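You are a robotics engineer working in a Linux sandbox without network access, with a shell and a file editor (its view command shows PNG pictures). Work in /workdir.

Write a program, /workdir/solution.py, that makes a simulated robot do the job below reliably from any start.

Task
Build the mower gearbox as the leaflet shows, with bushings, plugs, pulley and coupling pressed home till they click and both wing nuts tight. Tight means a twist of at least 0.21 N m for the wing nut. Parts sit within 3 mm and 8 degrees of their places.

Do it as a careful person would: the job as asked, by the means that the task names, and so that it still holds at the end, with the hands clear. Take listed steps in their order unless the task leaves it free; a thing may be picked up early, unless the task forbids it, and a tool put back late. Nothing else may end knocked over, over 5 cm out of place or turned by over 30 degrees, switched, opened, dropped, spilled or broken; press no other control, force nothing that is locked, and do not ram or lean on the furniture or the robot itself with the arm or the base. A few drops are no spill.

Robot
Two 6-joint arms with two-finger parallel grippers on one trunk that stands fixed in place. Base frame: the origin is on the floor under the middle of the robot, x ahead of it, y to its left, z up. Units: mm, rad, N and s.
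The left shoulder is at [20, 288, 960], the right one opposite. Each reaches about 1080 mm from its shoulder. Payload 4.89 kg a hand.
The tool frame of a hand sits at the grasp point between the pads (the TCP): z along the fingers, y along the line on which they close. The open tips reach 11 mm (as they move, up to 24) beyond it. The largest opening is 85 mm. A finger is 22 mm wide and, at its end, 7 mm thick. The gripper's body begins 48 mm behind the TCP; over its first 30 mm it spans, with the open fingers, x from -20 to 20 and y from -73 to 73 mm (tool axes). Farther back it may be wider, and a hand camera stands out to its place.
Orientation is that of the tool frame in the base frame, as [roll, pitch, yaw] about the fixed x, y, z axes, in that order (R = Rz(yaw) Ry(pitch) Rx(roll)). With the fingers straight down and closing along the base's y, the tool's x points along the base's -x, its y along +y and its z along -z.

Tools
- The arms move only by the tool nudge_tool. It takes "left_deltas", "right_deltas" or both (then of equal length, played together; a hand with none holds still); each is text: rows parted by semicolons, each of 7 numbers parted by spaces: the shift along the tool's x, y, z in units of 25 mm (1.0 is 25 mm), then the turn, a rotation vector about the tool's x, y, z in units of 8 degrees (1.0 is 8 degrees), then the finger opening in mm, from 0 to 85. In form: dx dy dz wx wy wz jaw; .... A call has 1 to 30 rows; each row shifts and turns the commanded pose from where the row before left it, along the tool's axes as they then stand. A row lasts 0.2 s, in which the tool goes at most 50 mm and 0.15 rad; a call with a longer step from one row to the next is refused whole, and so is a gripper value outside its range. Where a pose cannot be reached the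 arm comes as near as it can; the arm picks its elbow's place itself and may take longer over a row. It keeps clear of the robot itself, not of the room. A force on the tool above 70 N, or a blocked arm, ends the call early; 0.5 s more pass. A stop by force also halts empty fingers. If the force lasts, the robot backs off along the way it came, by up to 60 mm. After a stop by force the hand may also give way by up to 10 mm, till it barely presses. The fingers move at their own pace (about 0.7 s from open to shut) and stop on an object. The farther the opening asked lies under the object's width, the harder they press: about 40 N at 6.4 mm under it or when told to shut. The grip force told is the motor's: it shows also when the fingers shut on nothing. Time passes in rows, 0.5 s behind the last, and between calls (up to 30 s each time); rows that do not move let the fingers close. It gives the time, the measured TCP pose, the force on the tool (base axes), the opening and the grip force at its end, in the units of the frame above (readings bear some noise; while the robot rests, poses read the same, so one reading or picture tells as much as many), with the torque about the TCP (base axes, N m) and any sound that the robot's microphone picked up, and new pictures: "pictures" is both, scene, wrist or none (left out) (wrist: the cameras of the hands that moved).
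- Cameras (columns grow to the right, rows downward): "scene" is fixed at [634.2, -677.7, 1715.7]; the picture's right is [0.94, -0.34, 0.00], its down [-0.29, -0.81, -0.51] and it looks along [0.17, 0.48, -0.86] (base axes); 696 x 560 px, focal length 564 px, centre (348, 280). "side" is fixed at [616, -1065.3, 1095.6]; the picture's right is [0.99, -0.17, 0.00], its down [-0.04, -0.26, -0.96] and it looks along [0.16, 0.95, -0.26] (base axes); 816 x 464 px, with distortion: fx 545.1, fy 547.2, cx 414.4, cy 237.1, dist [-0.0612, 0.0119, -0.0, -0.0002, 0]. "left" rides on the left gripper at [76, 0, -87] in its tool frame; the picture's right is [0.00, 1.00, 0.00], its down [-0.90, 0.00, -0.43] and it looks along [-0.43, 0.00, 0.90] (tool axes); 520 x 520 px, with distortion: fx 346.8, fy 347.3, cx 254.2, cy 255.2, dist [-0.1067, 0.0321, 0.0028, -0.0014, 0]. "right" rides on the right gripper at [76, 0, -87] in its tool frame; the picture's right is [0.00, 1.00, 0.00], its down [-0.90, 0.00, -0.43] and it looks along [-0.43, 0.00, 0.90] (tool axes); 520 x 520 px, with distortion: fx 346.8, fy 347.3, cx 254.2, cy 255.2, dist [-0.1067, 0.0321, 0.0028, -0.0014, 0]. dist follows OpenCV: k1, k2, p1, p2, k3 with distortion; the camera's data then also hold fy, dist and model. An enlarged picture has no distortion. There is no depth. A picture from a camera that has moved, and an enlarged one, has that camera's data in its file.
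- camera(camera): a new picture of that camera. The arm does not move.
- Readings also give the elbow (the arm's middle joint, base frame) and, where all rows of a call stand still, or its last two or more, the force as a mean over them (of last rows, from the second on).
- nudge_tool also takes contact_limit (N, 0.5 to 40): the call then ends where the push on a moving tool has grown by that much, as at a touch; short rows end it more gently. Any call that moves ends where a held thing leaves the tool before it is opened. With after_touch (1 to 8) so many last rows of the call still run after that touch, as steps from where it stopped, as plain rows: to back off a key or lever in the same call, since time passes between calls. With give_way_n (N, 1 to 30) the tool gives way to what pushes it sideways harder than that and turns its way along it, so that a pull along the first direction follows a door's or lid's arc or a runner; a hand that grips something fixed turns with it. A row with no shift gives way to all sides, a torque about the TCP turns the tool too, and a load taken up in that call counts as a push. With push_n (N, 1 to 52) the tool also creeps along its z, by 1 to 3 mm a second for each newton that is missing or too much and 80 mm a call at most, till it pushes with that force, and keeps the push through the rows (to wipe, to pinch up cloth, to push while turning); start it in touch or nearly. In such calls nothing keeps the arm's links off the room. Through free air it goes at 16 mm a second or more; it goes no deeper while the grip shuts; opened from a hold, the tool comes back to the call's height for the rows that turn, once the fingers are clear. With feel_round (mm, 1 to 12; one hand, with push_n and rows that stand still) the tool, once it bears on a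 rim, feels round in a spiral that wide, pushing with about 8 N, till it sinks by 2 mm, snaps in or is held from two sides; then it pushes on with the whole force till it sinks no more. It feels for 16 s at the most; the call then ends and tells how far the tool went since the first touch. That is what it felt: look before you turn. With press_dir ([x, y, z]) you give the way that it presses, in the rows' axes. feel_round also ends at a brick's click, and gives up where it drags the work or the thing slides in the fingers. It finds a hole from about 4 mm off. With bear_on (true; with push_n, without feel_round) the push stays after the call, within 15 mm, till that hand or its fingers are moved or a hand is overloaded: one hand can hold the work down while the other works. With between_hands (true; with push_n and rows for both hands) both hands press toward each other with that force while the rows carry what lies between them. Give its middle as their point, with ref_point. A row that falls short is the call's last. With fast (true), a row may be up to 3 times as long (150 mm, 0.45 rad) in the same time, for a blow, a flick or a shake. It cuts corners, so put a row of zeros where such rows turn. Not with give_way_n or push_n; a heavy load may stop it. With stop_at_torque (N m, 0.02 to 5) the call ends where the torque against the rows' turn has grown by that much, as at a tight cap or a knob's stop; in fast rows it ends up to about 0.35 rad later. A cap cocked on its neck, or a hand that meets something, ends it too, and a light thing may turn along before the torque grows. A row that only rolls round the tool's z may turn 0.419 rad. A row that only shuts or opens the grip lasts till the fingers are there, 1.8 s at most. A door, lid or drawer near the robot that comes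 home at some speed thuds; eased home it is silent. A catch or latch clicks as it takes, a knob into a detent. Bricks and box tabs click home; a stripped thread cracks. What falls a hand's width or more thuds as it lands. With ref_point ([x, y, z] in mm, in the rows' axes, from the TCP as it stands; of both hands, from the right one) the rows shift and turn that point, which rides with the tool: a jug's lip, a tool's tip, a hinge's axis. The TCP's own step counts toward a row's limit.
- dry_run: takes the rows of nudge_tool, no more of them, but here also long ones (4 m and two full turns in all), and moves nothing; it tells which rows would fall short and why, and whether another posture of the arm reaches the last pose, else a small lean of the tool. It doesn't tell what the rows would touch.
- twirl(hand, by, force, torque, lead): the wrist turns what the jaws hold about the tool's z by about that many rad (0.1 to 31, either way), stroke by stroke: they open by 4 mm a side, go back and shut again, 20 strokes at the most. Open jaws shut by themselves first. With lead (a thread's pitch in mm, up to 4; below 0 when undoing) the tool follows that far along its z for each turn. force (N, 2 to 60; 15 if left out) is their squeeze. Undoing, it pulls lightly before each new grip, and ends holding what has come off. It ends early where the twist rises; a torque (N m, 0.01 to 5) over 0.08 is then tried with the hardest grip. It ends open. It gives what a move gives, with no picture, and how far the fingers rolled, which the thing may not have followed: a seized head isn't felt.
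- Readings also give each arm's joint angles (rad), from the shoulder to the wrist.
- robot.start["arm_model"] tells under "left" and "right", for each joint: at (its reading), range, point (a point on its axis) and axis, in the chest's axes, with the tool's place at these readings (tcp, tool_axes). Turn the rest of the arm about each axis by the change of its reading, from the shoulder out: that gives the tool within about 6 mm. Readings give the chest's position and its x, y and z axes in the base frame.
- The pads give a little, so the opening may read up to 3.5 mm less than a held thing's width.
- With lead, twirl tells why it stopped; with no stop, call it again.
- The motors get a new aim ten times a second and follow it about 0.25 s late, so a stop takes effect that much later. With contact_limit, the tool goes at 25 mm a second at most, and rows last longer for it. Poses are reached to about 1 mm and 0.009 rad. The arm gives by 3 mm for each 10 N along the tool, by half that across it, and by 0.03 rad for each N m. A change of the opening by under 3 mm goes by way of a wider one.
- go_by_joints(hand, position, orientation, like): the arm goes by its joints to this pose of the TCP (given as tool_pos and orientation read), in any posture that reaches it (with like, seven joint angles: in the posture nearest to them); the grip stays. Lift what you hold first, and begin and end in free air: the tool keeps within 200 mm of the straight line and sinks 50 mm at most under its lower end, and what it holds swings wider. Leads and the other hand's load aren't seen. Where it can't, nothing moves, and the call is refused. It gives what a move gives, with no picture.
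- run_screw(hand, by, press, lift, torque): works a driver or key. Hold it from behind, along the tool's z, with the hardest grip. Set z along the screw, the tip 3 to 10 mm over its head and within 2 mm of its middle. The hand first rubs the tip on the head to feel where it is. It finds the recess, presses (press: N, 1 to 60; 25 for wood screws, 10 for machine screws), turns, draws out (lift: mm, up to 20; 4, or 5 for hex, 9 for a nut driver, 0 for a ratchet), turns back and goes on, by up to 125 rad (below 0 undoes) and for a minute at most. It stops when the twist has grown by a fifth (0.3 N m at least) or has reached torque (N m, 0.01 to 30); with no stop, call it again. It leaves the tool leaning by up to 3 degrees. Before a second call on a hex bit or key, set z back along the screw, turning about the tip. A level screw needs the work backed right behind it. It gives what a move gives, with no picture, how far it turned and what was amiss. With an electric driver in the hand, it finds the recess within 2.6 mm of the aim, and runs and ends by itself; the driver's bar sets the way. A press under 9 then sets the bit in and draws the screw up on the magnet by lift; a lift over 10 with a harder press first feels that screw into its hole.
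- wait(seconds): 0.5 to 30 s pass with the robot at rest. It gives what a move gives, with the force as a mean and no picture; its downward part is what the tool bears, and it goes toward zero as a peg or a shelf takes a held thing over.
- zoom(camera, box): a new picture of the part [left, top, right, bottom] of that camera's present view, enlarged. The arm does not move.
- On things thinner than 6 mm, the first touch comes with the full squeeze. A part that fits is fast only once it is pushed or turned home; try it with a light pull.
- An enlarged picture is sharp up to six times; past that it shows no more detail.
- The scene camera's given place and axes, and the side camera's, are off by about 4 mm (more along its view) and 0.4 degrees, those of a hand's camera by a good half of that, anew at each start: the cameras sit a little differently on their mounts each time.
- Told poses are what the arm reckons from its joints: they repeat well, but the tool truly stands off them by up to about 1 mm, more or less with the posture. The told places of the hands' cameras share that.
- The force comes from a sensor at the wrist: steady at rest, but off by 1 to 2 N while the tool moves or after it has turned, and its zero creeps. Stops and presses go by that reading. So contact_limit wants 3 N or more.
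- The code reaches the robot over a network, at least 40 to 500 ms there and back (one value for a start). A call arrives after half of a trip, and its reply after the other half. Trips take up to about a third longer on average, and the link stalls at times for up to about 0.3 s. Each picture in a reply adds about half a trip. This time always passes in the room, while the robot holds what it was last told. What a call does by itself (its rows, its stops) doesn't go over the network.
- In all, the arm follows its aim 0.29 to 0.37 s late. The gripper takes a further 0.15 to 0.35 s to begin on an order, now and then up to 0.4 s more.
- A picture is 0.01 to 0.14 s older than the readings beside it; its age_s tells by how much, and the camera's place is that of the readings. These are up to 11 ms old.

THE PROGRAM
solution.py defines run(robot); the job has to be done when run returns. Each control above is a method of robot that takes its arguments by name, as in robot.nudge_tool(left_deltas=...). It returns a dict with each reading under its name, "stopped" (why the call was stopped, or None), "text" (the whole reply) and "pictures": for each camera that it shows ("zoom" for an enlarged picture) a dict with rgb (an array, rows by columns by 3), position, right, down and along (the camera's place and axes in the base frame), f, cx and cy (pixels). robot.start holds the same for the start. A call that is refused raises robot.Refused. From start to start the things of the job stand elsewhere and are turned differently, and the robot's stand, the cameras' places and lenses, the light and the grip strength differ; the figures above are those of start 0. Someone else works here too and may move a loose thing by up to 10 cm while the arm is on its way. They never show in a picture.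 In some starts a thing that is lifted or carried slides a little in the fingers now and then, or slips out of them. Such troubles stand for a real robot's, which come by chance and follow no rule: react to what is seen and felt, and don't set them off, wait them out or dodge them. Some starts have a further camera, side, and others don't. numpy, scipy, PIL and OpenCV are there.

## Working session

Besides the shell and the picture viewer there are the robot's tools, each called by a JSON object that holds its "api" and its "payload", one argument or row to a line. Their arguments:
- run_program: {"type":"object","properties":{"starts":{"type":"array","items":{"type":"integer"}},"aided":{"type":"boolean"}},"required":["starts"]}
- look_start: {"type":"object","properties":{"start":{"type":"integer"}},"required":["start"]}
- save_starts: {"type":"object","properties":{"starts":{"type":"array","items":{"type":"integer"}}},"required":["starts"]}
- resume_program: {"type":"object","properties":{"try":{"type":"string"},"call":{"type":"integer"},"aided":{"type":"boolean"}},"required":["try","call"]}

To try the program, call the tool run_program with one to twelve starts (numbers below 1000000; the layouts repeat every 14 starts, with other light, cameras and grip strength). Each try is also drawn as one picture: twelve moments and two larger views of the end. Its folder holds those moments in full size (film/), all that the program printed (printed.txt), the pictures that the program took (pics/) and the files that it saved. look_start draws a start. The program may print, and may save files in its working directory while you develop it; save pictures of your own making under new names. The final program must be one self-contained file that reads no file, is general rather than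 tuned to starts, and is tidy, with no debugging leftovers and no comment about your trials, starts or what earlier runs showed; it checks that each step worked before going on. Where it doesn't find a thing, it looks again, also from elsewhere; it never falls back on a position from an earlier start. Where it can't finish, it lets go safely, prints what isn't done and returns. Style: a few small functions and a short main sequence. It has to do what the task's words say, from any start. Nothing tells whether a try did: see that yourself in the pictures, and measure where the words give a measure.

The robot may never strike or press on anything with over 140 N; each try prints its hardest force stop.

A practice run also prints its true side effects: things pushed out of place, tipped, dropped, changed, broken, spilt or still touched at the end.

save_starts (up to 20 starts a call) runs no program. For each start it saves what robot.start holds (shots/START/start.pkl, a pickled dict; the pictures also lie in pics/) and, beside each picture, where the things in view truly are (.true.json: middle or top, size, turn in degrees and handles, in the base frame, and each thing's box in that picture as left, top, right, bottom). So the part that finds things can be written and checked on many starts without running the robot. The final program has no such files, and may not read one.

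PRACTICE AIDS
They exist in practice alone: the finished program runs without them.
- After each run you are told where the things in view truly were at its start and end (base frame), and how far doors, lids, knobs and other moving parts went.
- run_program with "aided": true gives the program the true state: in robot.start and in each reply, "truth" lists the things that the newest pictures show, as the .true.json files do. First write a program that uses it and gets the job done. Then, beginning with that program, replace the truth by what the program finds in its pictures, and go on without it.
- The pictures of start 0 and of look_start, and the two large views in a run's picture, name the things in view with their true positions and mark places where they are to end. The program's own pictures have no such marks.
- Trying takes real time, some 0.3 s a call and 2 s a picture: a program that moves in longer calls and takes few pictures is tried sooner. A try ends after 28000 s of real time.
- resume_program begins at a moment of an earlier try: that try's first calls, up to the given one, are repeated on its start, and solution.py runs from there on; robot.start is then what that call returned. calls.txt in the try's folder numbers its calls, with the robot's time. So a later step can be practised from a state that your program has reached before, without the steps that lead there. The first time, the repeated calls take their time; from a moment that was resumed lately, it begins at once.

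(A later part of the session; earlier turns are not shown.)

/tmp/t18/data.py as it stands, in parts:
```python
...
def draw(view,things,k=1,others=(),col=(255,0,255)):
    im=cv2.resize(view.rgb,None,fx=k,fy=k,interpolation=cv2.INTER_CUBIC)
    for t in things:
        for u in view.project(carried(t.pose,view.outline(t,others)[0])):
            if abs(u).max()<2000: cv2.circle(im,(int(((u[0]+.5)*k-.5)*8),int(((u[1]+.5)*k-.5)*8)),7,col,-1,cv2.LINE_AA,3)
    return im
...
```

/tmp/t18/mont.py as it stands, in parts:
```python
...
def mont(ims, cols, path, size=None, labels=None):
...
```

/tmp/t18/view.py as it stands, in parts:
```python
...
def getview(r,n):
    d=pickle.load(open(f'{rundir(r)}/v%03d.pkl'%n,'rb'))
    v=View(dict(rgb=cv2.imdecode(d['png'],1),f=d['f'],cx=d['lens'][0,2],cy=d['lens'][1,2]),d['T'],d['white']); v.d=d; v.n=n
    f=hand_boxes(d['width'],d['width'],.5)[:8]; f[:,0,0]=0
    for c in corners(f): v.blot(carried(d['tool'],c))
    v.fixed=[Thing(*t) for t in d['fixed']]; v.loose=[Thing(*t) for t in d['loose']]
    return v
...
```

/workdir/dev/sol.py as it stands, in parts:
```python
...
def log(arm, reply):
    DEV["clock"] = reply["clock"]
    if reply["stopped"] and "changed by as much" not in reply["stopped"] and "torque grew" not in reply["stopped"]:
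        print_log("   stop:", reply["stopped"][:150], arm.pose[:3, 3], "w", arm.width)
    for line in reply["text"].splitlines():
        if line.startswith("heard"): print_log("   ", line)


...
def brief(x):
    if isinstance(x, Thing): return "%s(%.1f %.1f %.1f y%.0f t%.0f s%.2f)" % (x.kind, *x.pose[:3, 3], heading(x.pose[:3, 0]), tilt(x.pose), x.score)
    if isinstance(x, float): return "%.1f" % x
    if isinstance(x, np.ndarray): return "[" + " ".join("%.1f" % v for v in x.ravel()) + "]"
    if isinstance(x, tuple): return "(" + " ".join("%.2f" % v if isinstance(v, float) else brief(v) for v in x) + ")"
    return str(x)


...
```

{"api": "run_program", "payload": {
  "starts": [410,411,412,413]
}}

```text
start 410: the program ran to its end; ended at 2163 s after 655 calls; force stops 0; side effects: none; picture: runs/040_start410/film.png
truly, at the start (base frame, mm): pinion shaft middle [822.0, -186.0, 782.0], turned 59.0 degrees; output gear shaft middle [905.0, -520.0, 782.0], turned -116.0 degrees; axle pin middle [939.0, -356.0, 779.0], turned -79.0 degrees; double gear middle [684.0, -19.0, 750.0], turned -174.0 degrees; spacer ring middle [691.0, -354.0, 745.0], turned -87.0 degrees; axle pin middle [947.0, -399.0, 779.0], turned -79.0 degrees; double gear middle [955.0, -118.0, 750.0], turned 175.0 degrees; spacer ring middle [737.0, -429.0, 745.0], turned -55.0 degrees; fiber gasket middle [1006.0, 225.0, 755.0], turned -83.0 degrees; gearbox cover middle [724.0, 291.0, 764.0], turned 150.0 degrees; flanged bushing middle [958.0, -11.0, 750.0], turned -31.0 degrees; flanged bushing middle [638.0, -107.0, 750.0], turned 115.0 degrees; flanged bushing middle [880.0, 145.0, 750.0], turned -169.0 degrees; flanged bushing middle [792.0, 119.0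, 750.0], turned 127.0 degrees; wing nut middle [704.0, -101.0, 749.0], turned -5.0 degrees; grease plug middle [955.0, 61.0, 747.0], turned 107.0 degrees
truly, at the end (base frame, mm): pinion shaft middle [822.0, -186.0, 782.0], turned 59.0 degrees; output gear shaft middle [905.0, -520.0, 782.0], turned -116.0 degrees; axle pin middle [939.0, -356.0, 779.0], turned -79.0 degrees; double gear middle [684.0, -18.0, 750.0], turned -175.0 degrees; spacer ring middle [725.0, -119.0, 745.0], turned 179.0 degrees; axle pin middle [947.0, -399.0, 779.0], turned -79.0 degrees; double gear middle [826.0, 180.0, 750.0], turned 7.0 degrees; spacer ring middle [737.0, -429.0, 745.0], turned -55.0 degrees; fiber gasket middle [1006.0, 225.0, 755.0], turned -83.0 degrees; gearbox cover middle [724.0, 291.0, 764.0], turned 150.0 degrees; flanged bushing middle [726.0, -61.0, 750.0], turned -151.0 degrees; flanged bushing middle [638.0, -107.0, 750.0], turned 115.0 degrees; flanged bushing middle [880.0, 145.0, 750.0], turned -169.0 degrees; flanged bushing middle [792.0, 119.0, 750.0], turned 127.0 degrees; wing nut middle [694.0, -69.0, 746.0], turned -56.0 degrees; grease plug middle [707.0, 139.0, 747.0], turned -63.0 degrees
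nut ok 178s; bushing ok 122s; plug ok 189s; coupling ok 172s; nut ok 94s; pulley ok 85s; spacer ok 61s; bushing FAILED (the bushing could not be picked up); plug ok 61s; gear ok 95s

start 411: the program ran to its end; ended at 1806 s after 506 calls; force stops 0; side effects: none; picture: runs/040_start411/film.png
truly, at the start (base frame, mm): pinion shaft middle [835.0, -225.0, 782.0], turned -46.0 degrees; output gear shaft middle [899.0, -530.0, 782.0], turned 29.0 degrees; axle pin middle [926.0, -364.0, 779.0], turned -88.0 degrees; double gear middle [710.0, -143.0, 750.0], turned 164.0 degrees; spacer ring middle [645.0, 5.0, 745.0], turned -75.0 degrees; axle pin middle [927.0, -408.0, 779.0], turned -88.0 degrees; double gear middle [703.0, -472.0, 750.0], turned 123.0 degrees; spacer ring middle [636.0, -290.0, 745.0], turned 78.0 degrees; fiber gasket middle [905.0, 220.0, 755.0], turned -84.0 degrees; gearbox cover middle [716.0, 294.0, 764.0], turned 56.0 degrees; flanged bushing middle [769.0, -206.0, 750.0], turned 168.0 degrees; flanged bushing middle [962.0, 33.0, 750.0], turned 3.0 degrees; flanged bushing middle [644.0, -62.0, 750.0], turned 41.0 degrees; flanged bushing middle [925.0, -83.0, 750.0], turned -159.0 degrees; wing nut middle [659.0, -223.0, 749.0], turned -111.0 degrees; grease plug middle [700.0, -34.0, 747.0], turned -16.0 degrees
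truly, at the end (base frame, mm): pinion shaft middle [835.0, -225.0, 782.0], turned -46.0 degrees; output gear shaft middle [899.0, -530.0, 782.0], turned 29.0 degrees; axle pin middle [926.0, -364.0, 779.0], turned -88.0 degrees; double gear middle [685.0, -160.0, 750.0], turned 115.0 degrees; spacer ring middle [724.0, -21.0, 745.0], turned -91.0 degrees; axle pin middle [927.0, -408.0, 779.0], turned -88.0 degrees; double gear middle [703.0, -472.0, 750.0], turned 123.0 degrees; spacer ring middle [636.0, -290.0, 745.0], turned 78.0 degrees; fiber gasket middle [905.0, 220.0, 755.0], turned -84.0 degrees; gearbox cover middle [716.0, 294.0, 764.0], turned 56.0 degrees; flanged bushing middle [769.0, -206.0, 750.0], turned 168.0 degrees; flanged bushing middle [962.0, 33.0, 750.0], turned 3.0 degrees; flanged bushing middle [644.0, -62.0, 750.0], turned 41.0 degrees; flanged bushing middle [725.0, -81.0, 750.0], turned -63.0 degrees; wing nut middle [704.0, 19.0, 749.0], turned 15.0 degrees; grease plug middle [686.0, -39.0, 747.0], turned -35.0 degrees
nut ok 92s; bushing ok 98s; plug ok 274s; coupling ok 66s; nut ok 209s; pulley ok 83s; spacer ok 68s; bushing ok 110s; plug ok 74s; gear ok 84s

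start 412: the program ran to its end; ended at 2648 s after 647 calls; force stops 0; side effects: none; picture: runs/040_start412/film.png
truly, at the start (base frame, mm): pinion shaft middle [704.0, -305.0, 782.0], turned -179.0 degrees; output gear shaft middle [933.0, -241.0, 782.0], turned 161.0 degrees; axle pin middle [951.0, -406.0, 779.0], turned -85.0 degrees; double gear middle [680.0, 10.0, 750.0], turned -7.0 degrees; spacer ring middle [821.0, -194.0, 745.0], turned 166.0 degrees; axle pin middle [955.0, -450.0, 779.0], turned -85.0 degrees; double gear middle [811.0, -253.0, 750.0], turned -85.0 degrees; spacer ring middle [731.0, -233.0, 745.0], turned -69.0 degrees; fiber gasket middle [914.0, 240.0, 755.0], turned -91.0 degrees; gearbox cover middle [771.0, 240.0, 764.0], turned -87.0 degrees; flanged bushing middle [679.0, -171.0, 750.0], turned -60.0 degrees; flanged bushing middle [936.0, 95.0, 750.0], turned -117.0 degrees; flanged bushing middle [938.0, 46.0, 750.0], turned 138.0 degrees; flanged bushing middle [948.0, -57.0, 750.0], turned -116.0 degrees; wing nut middle [645.0, -229.0, 749.0], turned -85.0 degrees; grease plug middle [635.0, -53.0, 747.0], turned 149.0 degrees
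truly, at the end (base frame, mm): pinion shaft middle [704.0, -305.0, 782.0], turned -179.0 degrees; output gear shaft middle [933.0, -241.0, 782.0], turned 161.0 degrees; axle pin middle [951.0, -406.0, 779.0], turned -85.0 degrees; double gear middle [831.0, -68.0, 784.0], turned -122.0 degrees; spacer ring middle [685.0, -40.0, 745.0], turned -61.0 degrees; axle pin middle [955.0, -450.0, 779.0], turned -85.0 degrees; double gear middle [811.0, -253.0, 750.0], turned -86.0 degrees; spacer ring middle [737.0, -232.0, 745.0], turned -67.0 degrees; fiber gasket middle [914.0, 240.0, 755.0], turned -91.0 degrees; gearbox cover middle [771.0, 240.0, 764.0], turned -87.0 degrees; flanged bushing middle [679.0, -171.0, 750.0], turned -60.0 degrees; flanged bushing middle [936.0, 95.0, 750.0], turned -117.0 degrees; flanged bushing middle [938.0, 46.0, 750.0], turned 138.0 degrees; flanged bushing middle [706.0, -82.0, 750.0], turned -40.0 degrees; wing nut middle [730.0, -125.0, 751.0], turned -9.0 degrees; grease plug middle [725.0, -159.0, 747.0], turned 137.0 degrees
nut FAILED (no nut was found); bushing ok 115s; plug ok 104s; coupling ok 76s; nut ok 224s; pulley ok 76s; spacer ok 65s; bushing ok 150s; plug ok 295s; gear slipped

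start 413: the program ran to its end; ended at 3645 s after 653 calls; force stops 0; side effects: gear spacer on the floor; picture: runs/040_start413/film.png
truly, at the start (base frame, mm): pinion shaft middle [667.0, -229.0, 782.0], turned -143.0 degrees; output gear shaft middle [955.0, -531.0, 782.0], turned -16.0 degrees; axle pin middle [982.0, -376.0, 779.0], turned -109.0 degrees; double gear middle [938.0, -55.0, 750.0], turned 106.0 degrees; spacer ring middle [944.0, 93.0, 745.0], turned -35.0 degrees; axle pin middle [968.0, -417.0, 779.0], turned -109.0 degrees; double gear middle [848.0, -508.0, 750.0], turned 32.0 degrees; spacer ring middle [945.0, -132.0, 745.0], turned -71.0 degrees; fiber gasket middle [925.0, 237.0, 755.0], turned -97.0 degrees; gearbox cover middle [771.0, 272.0, 764.0], turned -84.0 degrees; flanged bushing middle [662.0, 197.0, 750.0], turned 7.0 degrees; flanged bushing middle [679.0, -89.0, 750.0], turned 84.0 degrees; flanged bushing middle [665.0, 91.0, 750.0], turned 134.0 degrees; flanged bushing middle [930.0, -175.0, 750.0], turned 58.0 degrees; wing nut middle [724.0, -318.0, 749.0], turned 6.0 degrees; grease plug middle [684.0, -6.0, 747.0], turned 45.0 degrees
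truly, at the end (base frame, mm): pinion shaft middle [667.0, -229.0, 782.0], turned -143.0 degrees; output gear shaft middle [955.0, -531.0, 782.0], turned -16.0 degrees; axle pin middle [982.0, -376.0, 779.0], turned -109.0 degrees; double gear middle [725.0, 120.0, 750.0], turned 132.0 degrees; spacer ring middle [944.0, 93.0, 745.0], turned -35.0 degrees; axle pin middle [968.0, -417.0, 779.0], turned -109.0 degrees; double gear middle [848.0, -508.0, 750.0], turned 32.0 degrees; spacer ring middle [462.0, -275.0, 9.0], turned 107.0 degrees; fiber gasket middle [925.0, 237.0, 755.0], turned -97.0 degrees; gearbox cover middle [771.0, 272.0, 764.0], turned -84.0 degrees; flanged bushing middle [662.0, 197.0, 750.0], turned 7.0 degrees; flanged bushing middle [679.0, -89.0, 750.0], turned 84.0 degrees; flanged bushing middle [665.0, 91.0, 750.0], turned 134.0 degrees; flanged bushing middle [724.0, -100.0, 750.0], turned 62.0 degrees; wing nut middle [685.0, -159.0, 749.0], turned 75.0 degrees; grease plug middle [684.0, -6.0, 747.0], turned 45.0 degrees
nut ok 104s; bushing ok 84s; plug FAILED (the plug could not be picked up); coupling ok 83s; nut ok 169s; pulley ok 76s; spacer FAILED (no spacer was found); bushing ok 79s; plug FAILED (the plug could not be picked up); gear ok 95s
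```

```bash
cd /workdir; cat dev/o18.txt | cut -c1-110; ps aux --sort=-%cpu | head -3; cat > dev/case.sh <<'EOF'
# case.sh RUN N: the log of the Nth case
awk -v n=$2 '/ CASE /{k++} k==n' /workdir/runs/$1/log.txt | awk '/ DROP /{p=1} p' | cut -c1-170 | awk '!(/ plan /&&last==substr($0,5)){print} / plan /{last=substr($0,5)}'
EOF
sh dev/case.sh 040_start410 8 | head -70
```

```text
2 output t38 (0.55 0.00: 0.2mm 0deg) (0.55 0.00: 0.2mm 0deg) 53s 
6 gasket t25 (0.61 0.00: 0.5mm 0deg) (0.61 0.00: 0.3mm 0deg) 87s 
10 output t62 (0.44 0.08: 0.2mm 0deg) (0.48 0.00: 1.3mm 0deg) 45s 
19 output t93 (0.49 0.01: 0.2mm 0deg) (0.53 0.00: 0.4mm 0deg) 53s 
15 gasket t19 (0.58 0.00: 0.5mm 0deg) (0.62 0.00: 1.6mm 0deg) 97s 
20 pinion t86 (0.45 0.00: 0.2mm 0deg) (0.47 0.00: 0.3mm 1deg) 45s 
26 output t61 (0.58 0.00: 0.2mm 0deg) (0.59 0.00: 1.1mm 0deg) 41s 
23 gasket t13 (0.63 0.00: 0.6mm 0deg) (0.64 0.00: 0.5mm 0deg) 68s 
35 pinion t95 (0.47 0.00: 0.1mm 0deg) (0.51 0.00: 0.1mm 0deg) 39s 
30 gasket t0 (0.73 0.00: 0.2mm 0deg) (0.75 0.00: 0.6mm 0deg) 82s 
37 output t62 (0.43 0.02: 0.2mm 0deg) (0.46 0.00: 0.4mm 0deg) 48s 
42 output t0 (0.57 0.00: 0.1mm 0deg) (0.57 0.00: 0.2mm 0deg) 61s 
39 gasket t27 (0.58 0.00: 0.3mm 0deg) (0.60 0.00: 0.5mm 0deg) 93s 
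45 pinion t142 (0.46 0.00: 0.4mm 0deg) (0.54 0.00: 0.3mm 0deg) 38s 
51 pinion t104 (0.49 0.00: 2.6mm 1deg) (0.54 0.00: 2.5mm 1deg) 23s 
46 gasket t13 (0.65 0.00: 0.2mm 0deg) (0.66 0.00: 0.4mm 0deg) 58s 
52 output t95 (0.47 0.00: 0.3mm 0deg) (0.40 0.00: 1.5mm 0deg) 29s 
59 pinion t103 (0.34 0.00: 2.1mm 5deg) (0.48 0.00: 0.7mm 0deg) 25s 
54 gasket t22 (0.69 0.00: 0.6mm 0deg) (0.68 0.00: 2.1mm 0deg) 56s 
60 output t62 (0.48 0.00: 0.4mm 0deg) (0.42 0.00: 0.6mm 0deg) 22s 
63 gasket t24 (0.56 0.00: 0.3mm 0deg) (0.60 0.00: 0.6mm 0deg) 44s 
USER       PID %CPU %MEM    VSZ   RSS TTY      STAT START   TIME COMMAND
root         1  0.2  0.3  63248 12332 ?        S<Ll 04:40   2:46 /process_api --firecracker-init --addr 0.0.0.0:2024 --max-ws-buffer-size 32768 --block-local-connections --log-vsock-port 5002 --control-vsock-port 5001 --listen-vsock-port 2024 --tcp-readiness-only --auth-required
1358 DROP bushing(706.4 -78.0 794.9 y48 t49 s1.00) 
1358 search bushing [710.7 -84.7 801.8] 
1372 examined [710.7 -84.7 740.0] bushing(739.5 -100.2 746.7 y40 t79 s0.50) (0.49 0.5144396 0.00) v135
1398 checked bushing(738.9 -100.2 748.9 y37 t81 s0.72) v138
1398 stock bushing(738.9 -100.2 748.9 y37 t81 s0.72) 
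1398 plan bushing(738.9 -100.2 748.9 y37 t81 s0.72) right [-138.4 -0.0] [-30.0 -0.0] (23.96 6.50 -1) [724.7 -60.3 740.0] 
1415 close bushing(738.8 -100.2 748.6 y43 t80 s0.77) [-0.1 -0.0 -0.2] v141
1415 plan bushing(738.8 -100.2 748.6 y43 t80 s0.77) right [-138.4 -0.0] [-30.0 -0.0] (23.95 6.50 -1) [724.7 -60.3 740.0] 
1426 picked 23.0 (23.95 23.95) [1.5 -1.2 2.4] 
1431 held steady 0.39 [0.0 -1.7 -0.1] tilt 80.8 slid 0.39 [0.2 -1.9 -0.4] tilt 81.9 v142
1434 set down bushing(732.9 -66.1 748.6 y149 t81 s1.00) 
1435 plan bushing(732.9 -66.1 748.8 y149 t81 s1.00) right [-210.2 -40.0] [90.0 40.7] (23.95 4.00 12.14) seat 
1444 close bushing(733.4 -66.0 748.6 y134 t81 s0.79) [1.6 1.7 -0.2] v143
1444 plan bushing(733.4 -66.0 748.6 y134 t81 s0.79) right [-221.0 -50.0] [-240.0 30.7] (23.96 6.50 12.48) seat 
1453 close bushing(733.4 -66.2 748.5 y125 t81 s0.80) [0.1 -0.2 -0.1] v144
1453 plan bushing(733.4 -66.2 748.5 y125 t81 s0.80) right [-220.9 -50.0] [60.0 30.7] (23.98 6.50 12.29) seat 
1460 picked 37.1 (23.98 23.98) [0.7 -0.9 8.8] 
1463 search bushing [725.6 -59.4 750.2] 
1478 examined [725.6 -59.4 740.0] bushing(733.7 -66.0 747.0 y145 t81 s0.66) (0.62 0.7026222 0.00) v145
1504 checked bushing(733.3 -65.9 748.8 y40 t81 s0.79) v148
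1504 stock bushing(733.3 -65.9 748.8 y40 t81 s0.79) 
1504 plan bushing(733.3 -65.9 748.8 y40 t81 s0.79) right [-41.1 45.0] [-105.0 -35.6] (23.96 6.50 -1) [724.7 -60.3 740.0] 
1517 close bushing(733.6 -66.2 748.9 y40 t80 s0.73) [0.3 -0.3 0.0] v151
1524 picked 37.1 (23.96 23.96) [0.6 -0.8 6.0] 
1527 search bushing [725.5 -59.1 750.6] 
1540 examined [725.5 -59.1 740.0] bushing(733.5 -65.8 747.1 y143 t81 s0.64) (0.58 0.7027944 0.00) v152
1572 checked bushing(733.4 -65.7 748.7 y153 t81 s0.79) v155
1572 stock bushing(733.4 -65.7 748.7 y153 t81 s0.79) 
1572 plan bushing(733.4 -65.7 748.7 y153 t81 s0.79) right [-41.0 25.0] [-225.0 -55.6] (23.98 6.50 3.92) [724.7 -60.3 740.0] 
1590 close bushing(733.8 -65.9 748.9 y154 t80 s0.76) [0.4 -0.3 0.2] v158
1599 picked 36.7 (23.98 23.98) [0.8 0.8 6.7] 
1602 search bushing [725.6 -58.9 750.4] 
1616 examined [725.6 -58.9 740.0] bushing(733.6 -66.0 747.1 y41 t81 s0.67) (0.61 0.72411656 0.00) v159
1647 checked bushing(733.1 -66.0 748.8 y40 t81 s0.80) v162
1647 stock bushing(733.1 -66.0 748.8 y40 t81 s0.80) 
1647 plan bushing(733.1 -66.0 748.8 y40 t81 s0.80) right [-220.9 -35.0] [45.0 45.6] (23.97 6.50 1.31) [724.7 -60.3 740.0] 
1671 close bushing(733.6 -66.1 748.7 y40 t81 s0.78) [0.5 -0.1 -0.1] v165
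1680 picked 36.7 (23.97 23.97) [0.4 -0.2 3.5] 
1683 search bushing [725.3 -59.2 750.6] 
1698 examined [725.3 -59.2 740.0] bushing(733.3 -66.0 746.7 y142 t81 s0.63) (0.58 0.6774897 0.00) v166
1731 checked bushing(733.3 -65.8 748.7 y40 t81 s0.80) v169
1731 stock bushing(733.3 -65.8 748.7 y40 t81 s0.80) 
1731 plan bushing(733.3 -65.8 748.7 y40 t81 s0.80) right [-41.0 -0.0] [-30.0 -0.0] (23.97 6.50 -1) [724.7 -60.3 740.0] 
1747 close bushing(733.3 -66.0 748.5 y41 t80 s0.77) [-0.1 -0.1 -0.2] v172
1758 picked 23.0 (23.97 23.97) [0.1 -0.1 -0.1] 
1761 held steady 0.77 [-0.3 0.1 -0.1] tilt 81.0 slid 0.78 [-0.1 0.0 -0.5] tilt 81.0 v173
1764 set down bushing(733.2 -65.4 748.7 y52 t81 s1.00) 
1765 plan bushing(733.2 -65.4 748.9 y52 t81 s1.00) right [-30.1 -0.0] [-30.0 -0.0] (23.97 6.50 -1) [724.7 -60.3 740.0] 
1773 close bushing(733.0 -66.5 748.6 y52 t80 s0.78) [-0.3 -1.2 -0.2] v174
1773 plan bushing(733.0 -66.5 748.6 y52 t80 s0.78) right [-29.3 -0.0] [-30.0 -0.0] (23.95 6.50 -1) [724.7 -60.3 740.0] 
1783 picked 23.0 (23.95 23.95) [-0.2 -0.2 0.1] 
1785 held steady 0.78 [-0.1 0.1 -0.2] tilt 80.5 slid 0.78 [0.1 -0.0 -0.5] tilt 80.4 v175
1788 set down bushing(733.3 -65.4 748.5 y51 t80 s1.00) 
1789 plan bushing(733.3 -65.4 748.7 y51 t80 s1.00) right [-29.7 -0.0] [-30.0 -0.0] (23.96 6.50 -1) [724.7 -60.3 740.0] 
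1796 close bushing(733.3 -64.6 748.4 y50 t81 s0.75) [-0.1 0.8 -0.3] v176
1796 plan bushing(733.3 -64.6 748.4 y50 t81 s0.75) right [-29.4 -0.0] [-30.0 -0.0] (23.99 6.50 -1) [724.7 -60.3 740.0] 
1805 picked 23.0 (23.99 23.99) [-0.4 0.5 0.1] 
1807 held steady 0.75 [0.5 -0.3 -0.1] tilt 81.0 slid 0.75 [0.7 -0.3 -0.4] tilt 80.9 v177
1810 set down bushing(734.3 -66.1 748.2 y50 t81 s1.00) 
1811 plan bushing(734.3 -66.1 748.9 y50 t81 s1.00) right [-30.1 -0.0] [-30.0 -0.0] (23.99 6.50 -1) [724.7 -60.3 740.0] 
1818 close bushing(734.1 -66.4 748.6 y47 t81 s0.75) [-0.1 -0.0 -0.2] v178
1818 plan bushing(734.1 -66.4 748.6 y47 t81 s0.75) right [-31.5 -0.0] [-30.0 -0.0] (23.97 6.50 -1) [724.7 -60.3 740.0] 
1828 picked 23.0 (23.97 23.97) [0.1 -0.0 -0.4] 
1830 held steady 0.78 [0.1 -0.1 -0.1] tilt 80.8 slid 0.77 [0.3 -0.2 -0.3] tilt 80.8 v179
1833 set down bushing(734.0 -65.1 748.6 y48 t81 s1.00) 
1834 plan bushing(734.0 -65.1 748.8 y48 t81 s1.00) right [-30.0 -0.0] [-30.0 -0.0] (23.96 6.50 -1) [724.7 -60.3 740.0] 
1840 close bushing(734.2 -64.8 748.6 y47 t81 s0.77) [0.2 0.4 -0.3] v180
1840 plan bushing(734.2 -64.8 748.6 y47 t81 s0.77) right [-30.3 -0.0] [-30.0 -0.0] (23.99 6.50 -1) [724.7 -60.3 740.0] 
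1849 picked 23.0 (23.99 23.99) [-0.3 0.3 -0.4] 
1851 held steady 0.78 [0.0 0.0 -0.1] tilt 80.9 slid 0.79 [0.2 -0.0 -0.3] tilt 80.8 v181
```

```bash
cd /workdir; sh dev/case.sh 040_start413 3 | head -50; echo; sh dev/case.sh 040_start413 7 | head -30; echo; sh dev/case.sh 040_start412 1 | head -30
```

```text
 548 DROP plug(837.2 76.5 799.4 y145 t62 s1.00) 
 548 search plug [839.1 82.6 802.8] 
 580 examined [839.1 82.6 740.0] plug(860.2 115.2 753.3 y-177 t179 s0.76) (0.74 0.78427666 0.00) v56
 606 checked plug(860.0 115.5 754.6 y140 t180 s0.78) v59
 606 stock plug(860.0 115.5 754.6 y140 t180 s0.78) 
 606 plan plug(860.0 115.5 754.6 y140 t180 s0.78) left [-75.0 -0.0] [-64.6 -0.0] (16.00 6.50 -0.81) [724.6 -41.0 740.0] 
 638 close plug(860.2 115.5 754.6 y141 t180 s0.75) [0.2 0.0 -0.0] v62
 672 picked 16.0 (15.97 16.00) [-0.3 -0.2 0.2] 
 676 held steady 0.61 [0.3 -0.4 -0.1] tilt 180.0 slid 0.60 [0.7 -1.5 -1.9] tilt 178.8 v63
 680 set down plug(724.6 -40.3 754.3 y148 t179 s1.00) 
 682 plan plug(724.6 -40.3 754.7 y148 t179 s1.00) right [-225.0 -60.0] [-210.0 29.6] (15.96 4.00 1.70) [704.6 39.0 740.0] 
 710 plan plug(724.6 -40.3 754.7 y148 t179 s1.00) right [-225.0 -0.0] [-222.7 -0.0] (15.96 6.50 -0.92) [724.6 -41.0 740.0] 
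 744 close plug(724.3 -40.1 754.7 y148 t179 s0.75) [-0.3 0.2 0.0] v64
 744 plan plug(724.3 -40.1 754.7 y148 t179 s0.75) right [-225.0 -0.0] [-222.6 -0.0] (15.96 6.50 -0.92) [724.6 -41.0 740.0] 
 781 picked 16.0 (15.97 15.96) [-0.0 -0.6 0.2] 
 784 held steady 0.72 [-0.0 0.0 -0.1] tilt 179.5 slid 0.71 [-0.3 0.2 -0.6] tilt 179.6 v65
 788 set down plug(724.4 -40.6 754.3 y150 t179 s1.00) 
 790 plan plug(724.4 -40.6 754.7 y150 t179 s1.00) right [-225.0 -0.0] [-224.8 -0.0] (16.03 6.50 -0.85) [724.6 -41.0 740.0] 
 822 close plug(724.3 -40.6 754.7 y151 t179 s0.76) [-0.0 -0.0 0.0] v66
 822 plan plug(724.3 -40.6 754.7 y151 t179 s0.76) right [-225.0 -0.0] [-225.6 -0.0] (16.03 6.50 -0.85) [724.6 -41.0 740.0] 
 860 picked 16.0 (15.97 16.03) [0.5 0.0 -0.6] 
 862 held steady 0.71 [0.2 -0.2 -0.0] tilt 179.5 slid 0.72 [-0.3 0.2 -1.0] tilt 179.9 v67
 866 set down plug(724.4 -40.6 754.8 y151 t180 s1.00) 
 868 plan plug(724.4 -40.6 754.6 y151 t180 s1.00) right [-225.0 -0.0] [-225.6 -0.0] (15.97 6.50 -0.82) [724.6 -41.0 740.0] 
 901 close plug(724.0 -40.5 754.6 y153 t180 s0.77) [-0.4 0.1 0.0] v68
 901 plan plug(724.0 -40.5 754.6 y153 t180 s0.77) right [-225.0 -0.0] [-227.6 -0.0] (15.98 6.50 -0.82) [724.6 -41.0 740.0] 
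 938 picked 16.0 (15.98 15.98) [-0.4 0.4 0.4] 
 940 held steady 0.68 [-0.1 -0.1 -0.0] tilt 179.9 slid 0.68 [-0.1 -0.1 -0.0] tilt 179.8 v69
 944 set down plug(725.1 -42.0 754.5 y150 t179 s1.00) 
 946 plan plug(725.1 -42.0 754.7 y150 t179 s1.00) right [-225.0 -0.0] [-224.8 -0.0] (15.98 6.50 -0.96) [724.6 -41.0 740.0] 
 979 close plug(725.0 -42.0 754.7 y151 t179 s0.77) [-0.1 0.0 0.0] v70
 979 plan plug(725.0 -42.0 754.7 y151 t179 s0.77) right [-225.0 -0.0] [-225.6 -0.0] (15.99 6.50 -0.96) [724.6 -41.0 740.0] 
1016 picked 16.0 (15.97 15.99) [-0.1 0.1 0.2] 
1018 held steady 0.70 [-0.3 0.0 -0.1] tilt 180.0 slid 0.74 [-0.7 0.5 -1.1] tilt 179.8 v71
1022 set down plug(723.9 -41.3 754.5 y147 t180 s1.00) 
1024 plan plug(723.9 -41.3 754.6 y147 t180 s1.00) right [-225.0 -0.0] [-222.1 -0.0] (15.98 6.50 -0.90) [724.6 -41.0 740.0] 
1057 close plug(724.4 -41.4 754.6 y148 t180 s0.76) [0.6 -0.1 0.0] v72
1057 plan plug(724.4 -41.4 754.6 y148 t180 s0.76) right [-225.0 -0.0] [-222.9 -0.0] (15.97 6.50 -0.90) [724.6 -41.0 740.0] 
1094 picked 16.0 (15.97 15.97) [0.6 0.0 -0.4] 
1097 held steady 0.66 [-0.7 0.1 -0.1] tilt 179.3 slid 0.67 [-1.6 0.8 -2.0] tilt 179.6 v73
1101 set down plug(723.5 -40.6 754.6 y144 t179 s1.00) 
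1102 plan plug(723.5 -40.6 754.7 y144 t179 s1.00) right [-225.0 -0.0] [-218.9 -0.0] (16.05 6.50 -0.91) [724.6 -41.0 740.0] 
1135 close plug(723.7 -40.7 754.7 y144 t179 s0.73) [0.2 -0.2 0.0] v74
1135 plan plug(723.7 -40.7 754.7 y144 t179 s0.73) right [-225.0 -0.0] [-219.4 -0.0] (16.05 6.50 -0.91) [724.6 -41.0 740.0] 
1172 picked 16.0 (15.98 16.05) [-0.0 -0.1 0.3] 
1175 held steady 0.67 [-0.2 -0.1 -0.1] tilt 180.0 slid 0.70 [-0.7 0.4 -1.1] tilt 180.0 v75
1179 set down plug(724.2 -41.2 754.5 y148 t180 s1.00) 
1180 plan plug(724.2 -41.2 754.6 y148 t180 s1.00) right [-225.0 -0.0] [-222.7 -0.0] (15.98 6.50 -0.90) [724.6 -41.0 740.0] 
1213 close plug(724.2 -41.2 754.6 y147 t180 s0.75) [0.0 -0.1 0.0] v76
1213 plan plug(724.2 -41.2 754.6 y147 t180 s0.75) right [-225.0 -0.0] [-222.5 -0.0] (15.98 6.50 -0.90) [724.6 -41.0 740.0] 

2122 DROP spacer(722.2 -34.9 782.2 y-0 t40 s1.00) 
2122 search spacer [718.8 -33.9 786.4] 
2138 examined [718.8 -33.9 740.0] spacer(731.9 -50.7 746.1 y-28 t91 s-0.20) (0.08 0.0 0.24) v126
2172 examined [690.0 60.0 740.0] spacer(585.2 196.5 749.5 y-177 t95 s0.04) (0.08 0.0 0.00) v129
2202 examined [690.0 -150.0 740.0] spacer(728.5 -48.8 748.4 y163 t87 s-0.20) (0.10 0.0 0.25) v132
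2232 examined [860.0 60.0 740.0] spacer(943.9 92.0 737.8 y-9 t1 s-0.13) (0.50 -4.523615e-06 0.38) v135
2264 examined [860.0 -150.0 740.0] spacer(904.4 -34.0 748.3 y120 t91 s0.03) (0.06 0.0 0.00) v138
2275 RESULT spacer FAILED (no spacer was found) 

 588 DROP nut(772.8 -41.0 801.1 y-178 t49 s1.00) 
 588 search nut [765.7 -41.3 807.3] 
 602 examined [765.7 -41.3 740.0] nut(771.0 -43.2 749.6 y10 t2 s0.27) (0.31 0.22274785 0.00) v62
 656 examined [690.0 60.0 740.0] nut(773.2 -43.0 748.9 y12 t8 s0.25) (0.29 0.20625134 0.00) v65
 707 examined [690.0 -150.0 740.0] nut(774.0 -52.6 774.9 y53 t91 s0.15) (0.17 0.13056909 0.00) v68
 759 examined [860.0 60.0 740.0] nut(771.7 -43.4 750.1 y11 t2 s0.25) (0.28 0.21454303 0.00) v71
 812 examined [860.0 -150.0 740.0] nut(820.1 -278.3 760.0 y-142 t120 s0.01) (0.12 0.0060954667 0.05) v74
 826 RESULT nut FAILED (no nut was found) 
```

```bash
cd /workdir; for s in 410 411 412 413; do echo "== $s"; awk '/ CASE /{p=0} / DROP /{p=1} p' runs/040_start$s/log.txt | grep -E "DROP|checked|plan|picked|set down|drag|RESULT|stop" | sed -E 's/^ *[0-9]+ //; s/ s-?[0-9.]+\)/)/; s/ y-?[0-9]+//; s/ v[0-9]+$//' | awk '/^plan/{pl=$0; next} /^picked/{sub(/^plan [a-z]+\([^)]*\) /,"",pl); print "   " pl " -> " $2, $5,$6,$7; next} /^DROP/{next} {print}' | uniq | awk '/RESULT/{n=0} {if(++n<14)print}' | cut -c1-130; done | awk 'BEGIN{ORS="\n"} {print}' | grep -v "^set down" | head -175
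```

```text
== 410
checked nut(766.0 203.4 758.9 t179)
   left [-97.5 -50.0] [-150.0 39.9] (14.15 6.50 1.17) [724.7 159.7 740.0]  -> 14.0 [-0.1 -0.2 -0.5]
checked nut(741.9 170.2 740.1 t0)
   right [30.7 -0.0] [30.0 -0.4] (14.00 6.50 4.50) seat  -> 14.0 [0.4 -0.2 -0.2]
RESULT nut ok 178s 
checked bushing(725.8 -98.6 748.8 t81)
   right [-179.6 5.0] [-120.0 5.0] (22.99 6.50 -1) [724.7 -60.3 740.0]  -> 21.6 [0.5 -0.5 1.4]
   right [-210.4 -45.0] [-255.0 36.1] (23.98 6.50 12.06) seat  -> 23.0 [0.1 -0.1 0.6]
RESULT bushing ok 122s 
checked plug(709.1 -69.8 744.8 t64)
drag plug(709.1 -69.8 744.8 t64) [-1.0 0.0 0.0] [0.3 0.1 0.0] [-70.0 -0.0] 
dragged [-30.0 -0.4 -0.7] [0.3 0.6 -0.1] 
checked plug(705.1 -64.6 744.8 t64)
   right [7.4 25.0] [-30.0 25.0] (18.38 4.00 -1) [684.7 -80.3 740.0]  -> 17.3 [0.5 0.1 0.9]
   right [-5.9 45.0] [-30.0 -16.2] (15.97 6.50 1.50) seat  -> 15.8 [0.5 -0.6 0.1]
RESULT plug ok 189s 
checked coupling(725.1 -38.1 753.8 t92)
   left [-45.0 -0.0] [-30.0 -0.0] (37.33 4.00 -1) [724.7 39.7 740.0]  -> 35.6 [0.1 0.6 -0.2]
checked coupling(731.6 25.6 753.0 t89)
   right [-248.2 -40.0] [-255.0 49.2] (25.99 6.50 8) seat  -> 25.6 [0.7 0.2 -0.3]
RESULT coupling ok 172s 
checked nut(734.7 71.6 747.0 t88)
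   left [-233.3 -25.0] [30.0 63.1] (31.71 6.50 7.81) seat  -> 31.7 [0.3 -0.2 -0.3]
RESULT nut ok 94s 
checked pulley(726.1 -92.9 742.7 t6)
   right [-75.0 -0.0] [-75.0 6.0] (22.05 6.50 3) seat  -> 21.6 [-0.4 -0.1 0.1]
RESULT pulley ok 85s 
checked spacer(728.2 -17.9 740.0 t0)
   right [-15.0 -0.0] [-15.0 0.2] (17.86 4.00 1) seat  -> 17.3 [-0.1 -0.0 0.2]
RESULT spacer ok 61s 
checked bushing(738.9 -100.2 748.9 t81)
   right [-138.4 -0.0] [-30.0 -0.0] (23.95 6.50 -1) [724.7 -60.3 740.0]  -> 23.0 [1.5 -1.2 2.4]
   right [-220.9 -50.0] [60.0 30.7] (23.98 6.50 12.29) seat  -> 37.1 [0.7 -0.9 8.8]
checked bushing(733.3 -65.9 748.8 t81)
   right [-41.1 45.0] [-105.0 -35.6] (23.96 6.50 -1) [724.7 -60.3 740.0]  -> 37.1 [0.6 -0.8 6.0]
checked bushing(733.4 -65.7 748.7 t81)
   right [-41.0 25.0] [-225.0 -55.6] (23.98 6.50 3.92) [724.7 -60.3 740.0]  -> 36.7 [0.8 0.8 6.7]
checked bushing(733.1 -66.0 748.8 t81)
   right [-220.9 -35.0] [45.0 45.6] (23.97 6.50 1.31) [724.7 -60.3 740.0]  -> 36.7 [0.4 -0.2 3.5]
checked bushing(733.3 -65.8 748.7 t81)
   right [-41.0 -0.0] [-30.0 -0.0] (23.97 6.50 -1) [724.7 -60.3 740.0]  -> 23.0 [0.1 -0.1 -0.1]
RESULT bushing FAILED (the bushing could not be picked up) 
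checked plug(737.0 -163.1 747.9 t90)
   right [-80.0 -50.0] [-75.0 39.5] (15.96 4.00 1.50) seat  -> 15.8 [-0.3 -0.6 -0.3]
RESULT plug ok 61s 
checked gear(736.2 38.0 745.2 t11)
   left [-15.0 5.0] [-255.0 -5.5] (34.27 6.50 0) seat  -> 34.6 [-0.6 -0.5 -0.3]
RESULT gear ok 95s 
== 411
checked nut(746.7 54.5 740.1 t1)
   left [-24.4 35.0] [-15.0 34.3] (31.68 6.50 4.50) seat  -> 31.4 [-0.1 -0.3 0.5]
RESULT nut ok 92s 
checked bushing(739.6 -195.5 748.9 t81)
   right [-64.0 -0.0] [60.0 -0.0] (22.91 4.00 -1) [725.1 -80.6 740.0]  -> 21.5 [0.9 0.7 2.2]
   right [-207.6 -50.0] [60.0 31.5] (23.95 6.50 12.41) seat  -> 23.3 [0.4 -0.8 0.2]
RESULT bushing ok 98s 
checked plug(711.2 5.6 754.8 t179)
drag plug(711.2 5.6 754.8 t179) [0.5 -0.9 0.0] [-0.2 -0.7 0.5] [-39.7 8.0] 
dragged [14.9 -26.1 1.4] [-0.5 1.0 3.1] 
checked plug(726.0 -20.9 754.7 t179)
   right [-75.0 -0.0] [-55.7 -0.0] (16.05 6.50 -0.90) [685.1 -40.6 740.0]  -> 15.9 [-0.3 -0.8 -0.3]
   left [75.0 -60.0] [-150.0 30.2] (15.96 4.00 1.86) [685.1 -40.6 740.0]  -> 15.5 [0.2 -0.2 -0.3]
   left [-150.6 -40.0] [-105.0 51.1] (15.96 6.50 1.50) seat  -> 15.5 [-0.1 0.4 0.0]
RESULT plug ok 274s 
checked coupling(694.9 -226.2 753.6 t92)
   right [-33.7 -40.0] [-30.0 51.4] (25.95 6.50 8) seat  -> 25.5 [0.5 -0.1 -0.2]
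RESULT coupling ok 66s 
checked nut(736.2 -18.3 747.2 t92)
   right [30.0 -0.0] [-60.0 -0.0] (18.96 6.50 -1) [705.1 19.4 740.0]  -> 13.7 [-0.1 -0.1 -0.2]
checked nut(744.3 -20.1 747.0 t87)
   right [-1.8 -0.0] [-60.0 -0.0] (18.87 6.50 -1) [705.1 19.4 740.0]  -> 18.1 [-0.2 0.1 0.4]
   left [-152.5 -40.0] [-105.0 48.1] (31.70 6.50 4.50) seat  -> 31.8 [0.2 0.2 -0.4]
RESULT nut ok 209s 
checked pulley(757.2 -127.7 748.2 t19)
   right [0.0 15.0] [-30.0 -4.3] (21.93 6.50 3) seat  -> 21.8 [-0.7 -0.4 -0.2]
RESULT pulley ok 83s 
checked spacer(766.9 30.7 750.0 t0)
   left [-45.0 -0.0] [-45.0 0.2] (17.84 6.50 1) seat  -> 17.8 [0.1 0.2 -0.1]
RESULT spacer ok 68s 
checked bushing(752.3 -147.4 763.8 t152)
   left [-195.0 -55.0] [-150.0 17.7] (17.76 6.50 0.55) [725.1 -80.6 740.0]  -> 17.8 [0.3 -0.0 0.4]
   left [-151.1 -50.0] [-90.0 30.7] (23.99 4.00 11.11) seat  -> 24.1 [0.4 0.1 -0.7]
RESULT bushing ok 110s 
checked plug(696.1 -239.0 748.0 t90)
   right [48.6 -40.0] [45.0 51.4] (15.97 6.50 1.50) seat  -> 15.9 [-0.9 0.3 0.0]
RESULT plug ok 74s 
checked gear(689.8 -142.7 740.0 t0)
   right [-75.0 -0.0] [-75.0 -0.0] (34.48 6.50 0) seat  -> 34.0 [1.0 0.4 0.7]
RESULT gear ok 84s 
== 412
RESULT nut FAILED (no nut was found) 
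checked bushing(721.8 -70.5 749.1 t80)
   right [-137.0 -0.0] [-30.0 -0.0] (23.97 6.50 -1) [704.7 -80.7 740.0]  -> 23.6 [0.4 0.1 0.1]
   right [-208.1 -55.0] [-90.0 25.6] (23.96 4.00 9) seat  -> 23.6 [1.2 -0.4 0.5]
RESULT bushing ok 115s 
checked plug(747.6 -231.5 748.7 t89)
   right [-144.3 -0.0] [-120.0 -0.0] (14.72 6.50 -1) [724.7 -140.7 740.0]  -> 15.2 [-0.3 0.5 -0.3]
   right [-211.1 -40.0] [-240.0 49.7] (15.98 6.50 1.50) seat  -> 16.0 [0.1 0.4 -0.3]
RESULT plug ok 104s 
checked coupling(778.1 -230.9 740.9 t0)
   right [-60.0 -0.0] [-60.0 -0.0] (25.99 6.50 8) seat  -> 25.2 [-0.4 -0.4 -0.7]
RESULT coupling ok 76s 
checked nut(737.5 -178.1 741.0 t0)
   right [-16.4 -0.0] [-15.0 -0.3] (13.97 6.50 4.50) seat  -> 14.0 [-0.7 -0.1 -0.5]
RESULT nut ok 224s 
checked pulley(703.1 -228.7 740.3 t0)
   right [-75.0 -0.0] [-75.0 0.0] (21.96 6.50 3) seat  -> 21.6 [0.1 -0.6 -0.4]
RESULT pulley ok 76s 
checked spacer(696.1 -27.4 741.1 t0)
   right [-60.0 -0.0] [-60.0 -0.1] (17.88 4.00 1) seat  -> 17.2 [0.0 -0.0 0.1]
RESULT spacer ok 65s 
checked bushing(719.9 -214.6 749.6 t81)
   right [-62.6 -0.0] [-60.0 -0.0] (22.93 6.50 -1) [684.7 -80.7 740.0]  -> 21.2 [-0.7 -1.2 -0.3]
   left [-135.1 -45.0] [-60.0 35.5] (23.98 4.00 11.25) seat  -> 23.2 [0.3 -0.4 -0.0]
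RESULT bushing ok 150s 
checked plug(722.1 83.0 748.6 t90)
   left [70.7 -45.0] [45.0 46.4] (15.96 4.00 1.50) seat  -> 0.0 [0.4 1.2 2.2]
checked plug(719.0 79.9 748.7 t89)
drag plug(719.0 79.9 748.7 t89) [0.0 1.0 0.0] [0.6 0.5 -2.0] [-269.7 8.0] 
dragged [0.4 29.4 0.4] [-0.2 -0.2 0.1] 
checked plug(723.5 100.8 755.4 t180)
   right [-225.0 -65.0] [-210.0 25.1] (15.98 4.00 0.46) [684.7 119.3 740.0]  -> 15.6 [-0.3 -0.0 0.4]
   right [-210.3 -40.0] [-240.0 49.8] (15.97 6.50 1.50) seat  -> 16.0 [-0.0 -0.9 0.8]
RESULT plug ok 295s 
checked gear(754.8 -119.7 751.9 t2)
   right [-30.0 -0.0] [-30.0 0.8] (34.76 6.50 0) seat  -> 34.8 [0.3 0.0 0.3]
   stop: stopped in row 14 (right hand): the held thing left the tool; the commanded pose is now the measured one [829.97 -71.03 8
RESULT gear slipped 
== 413
checked nut(771.2 124.8 740.1 t0)
   right [13.4 -0.0] [15.0 -0.5] (13.98 6.50 4.50) seat  -> 14.0 [-0.3 0.6 0.2]
RESULT nut ok 104s 
checked bushing(713.6 78.5 748.8 t81)
   left [88.0 -50.0] [-90.0 30.8] (23.95 4.00 12.42) seat  -> 23.2 [0.1 0.2 -0.4]
RESULT bushing ok 84s 
checked plug(860.0 115.5 754.6 t180)
   left [-75.0 -0.0] [-64.6 -0.0] (16.00 6.50 -0.81) [724.6 -41.0 740.0]  -> 16.0 [-0.3 -0.2 0.2]
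   right [-225.0 -0.0] [-222.6 -0.0] (15.96 6.50 -0.92) [724.6 -41.0 740.0]  -> 16.0 [-0.0 -0.6 0.2]
   right [-225.0 -0.0] [-225.6 -0.0] (16.03 6.50 -0.85) [724.6 -41.0 740.0]  -> 16.0 [0.5 0.0 -0.6]
   right [-225.0 -0.0] [-227.6 -0.0] (15.98 6.50 -0.82) [724.6 -41.0 740.0]  -> 16.0 [-0.4 0.4 0.4]
   right [-225.0 -0.0] [-225.6 -0.0] (15.99 6.50 -0.96) [724.6 -41.0 740.0]  -> 16.0 [-0.1 0.1 0.2]
   right [-225.0 -0.0] [-222.9 -0.0] (15.97 6.50 -0.90) [724.6 -41.0 740.0]  -> 16.0 [0.6 0.0 -0.4]
RESULT plug FAILED (the plug could not be picked up) 
checked coupling(915.7 -162.3 753.0 t90)
   right [-98.9 -35.0] [-75.0 54.5] (25.96 6.50 8) seat  -> 26.0 [-0.6 -0.3 0.4]
RESULT coupling ok 83s 
checked nut(715.0 -259.4 740.4 t1)
   right [-40.3 -0.0] [-30.0 -0.4] (31.68 6.50 4.50) seat  -> 0.0 [-0.2 0.1 -0.7]
checked nut(773.3 -238.7 740.3 t1)
   right [-108.9 -0.0] [-105.0 0.3] (14.02 4.00 4.50) seat  -> 14.0 [0.2 0.0 -0.6]
RESULT nut ok 169s 
checked pulley(823.6 -198.7 745.3 t12)
   right [-75.0 -0.0] [-75.0 11.6] (21.96 6.50 3) seat  -> 22.0 [-0.1 0.1 0.1]
RESULT pulley ok 76s 
RESULT spacer FAILED (no spacer was found) 
checked bushing(643.8 -161.8 749.0 t81)
   right [-222.6 -60.0] [-225.0 20.8] (23.99 6.50 12.20) seat  -> 23.6 [1.2 -0.3 0.5]
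RESULT bushing ok 79s 
checked gear(788.0 -191.0 747.1 t15)
   right [-75.0 -0.0] [-75.0 15.0] (34.83 6.50 0) seat  -> 34.4 [0.2 -0.6 0.3]
RESULT gear ok 95s 
```

```bash
cd /workdir/dev; export OMP_NUM_THREADS=1 OPENBLAS_NUM_THREADS=1; python3 - <<'EOF'
from view import *
ims=[]
for r,ns in (('040_start410',(135,145,148,149)),('040_start412',(62,63,64,65))):
    for n in ns:
        v=getview(r,n); ims.append(draw(v,v.loose)[::-1,::-1].copy())
    print([brief(t) for t in v.loose if norm(t.middle-(733,-66,750))<110])
mont(ims,4,'/workdir/pics/m.png',450)
EOF
```

```text
['gear(682.9 -19.0 740.0 y6 t0 s1.00)', 'nut(686.8 -84.3 740.4 y-61 t3 s1.00)', 'spacer(724.9 -119.9 740.0 y45 t0 s1.00)']
['gear(679.8 8.8 740.0 y-7 t0 s1.00)', 'plug(634.6 -53.9 740.0 y-5 t0 s1.00)']
```

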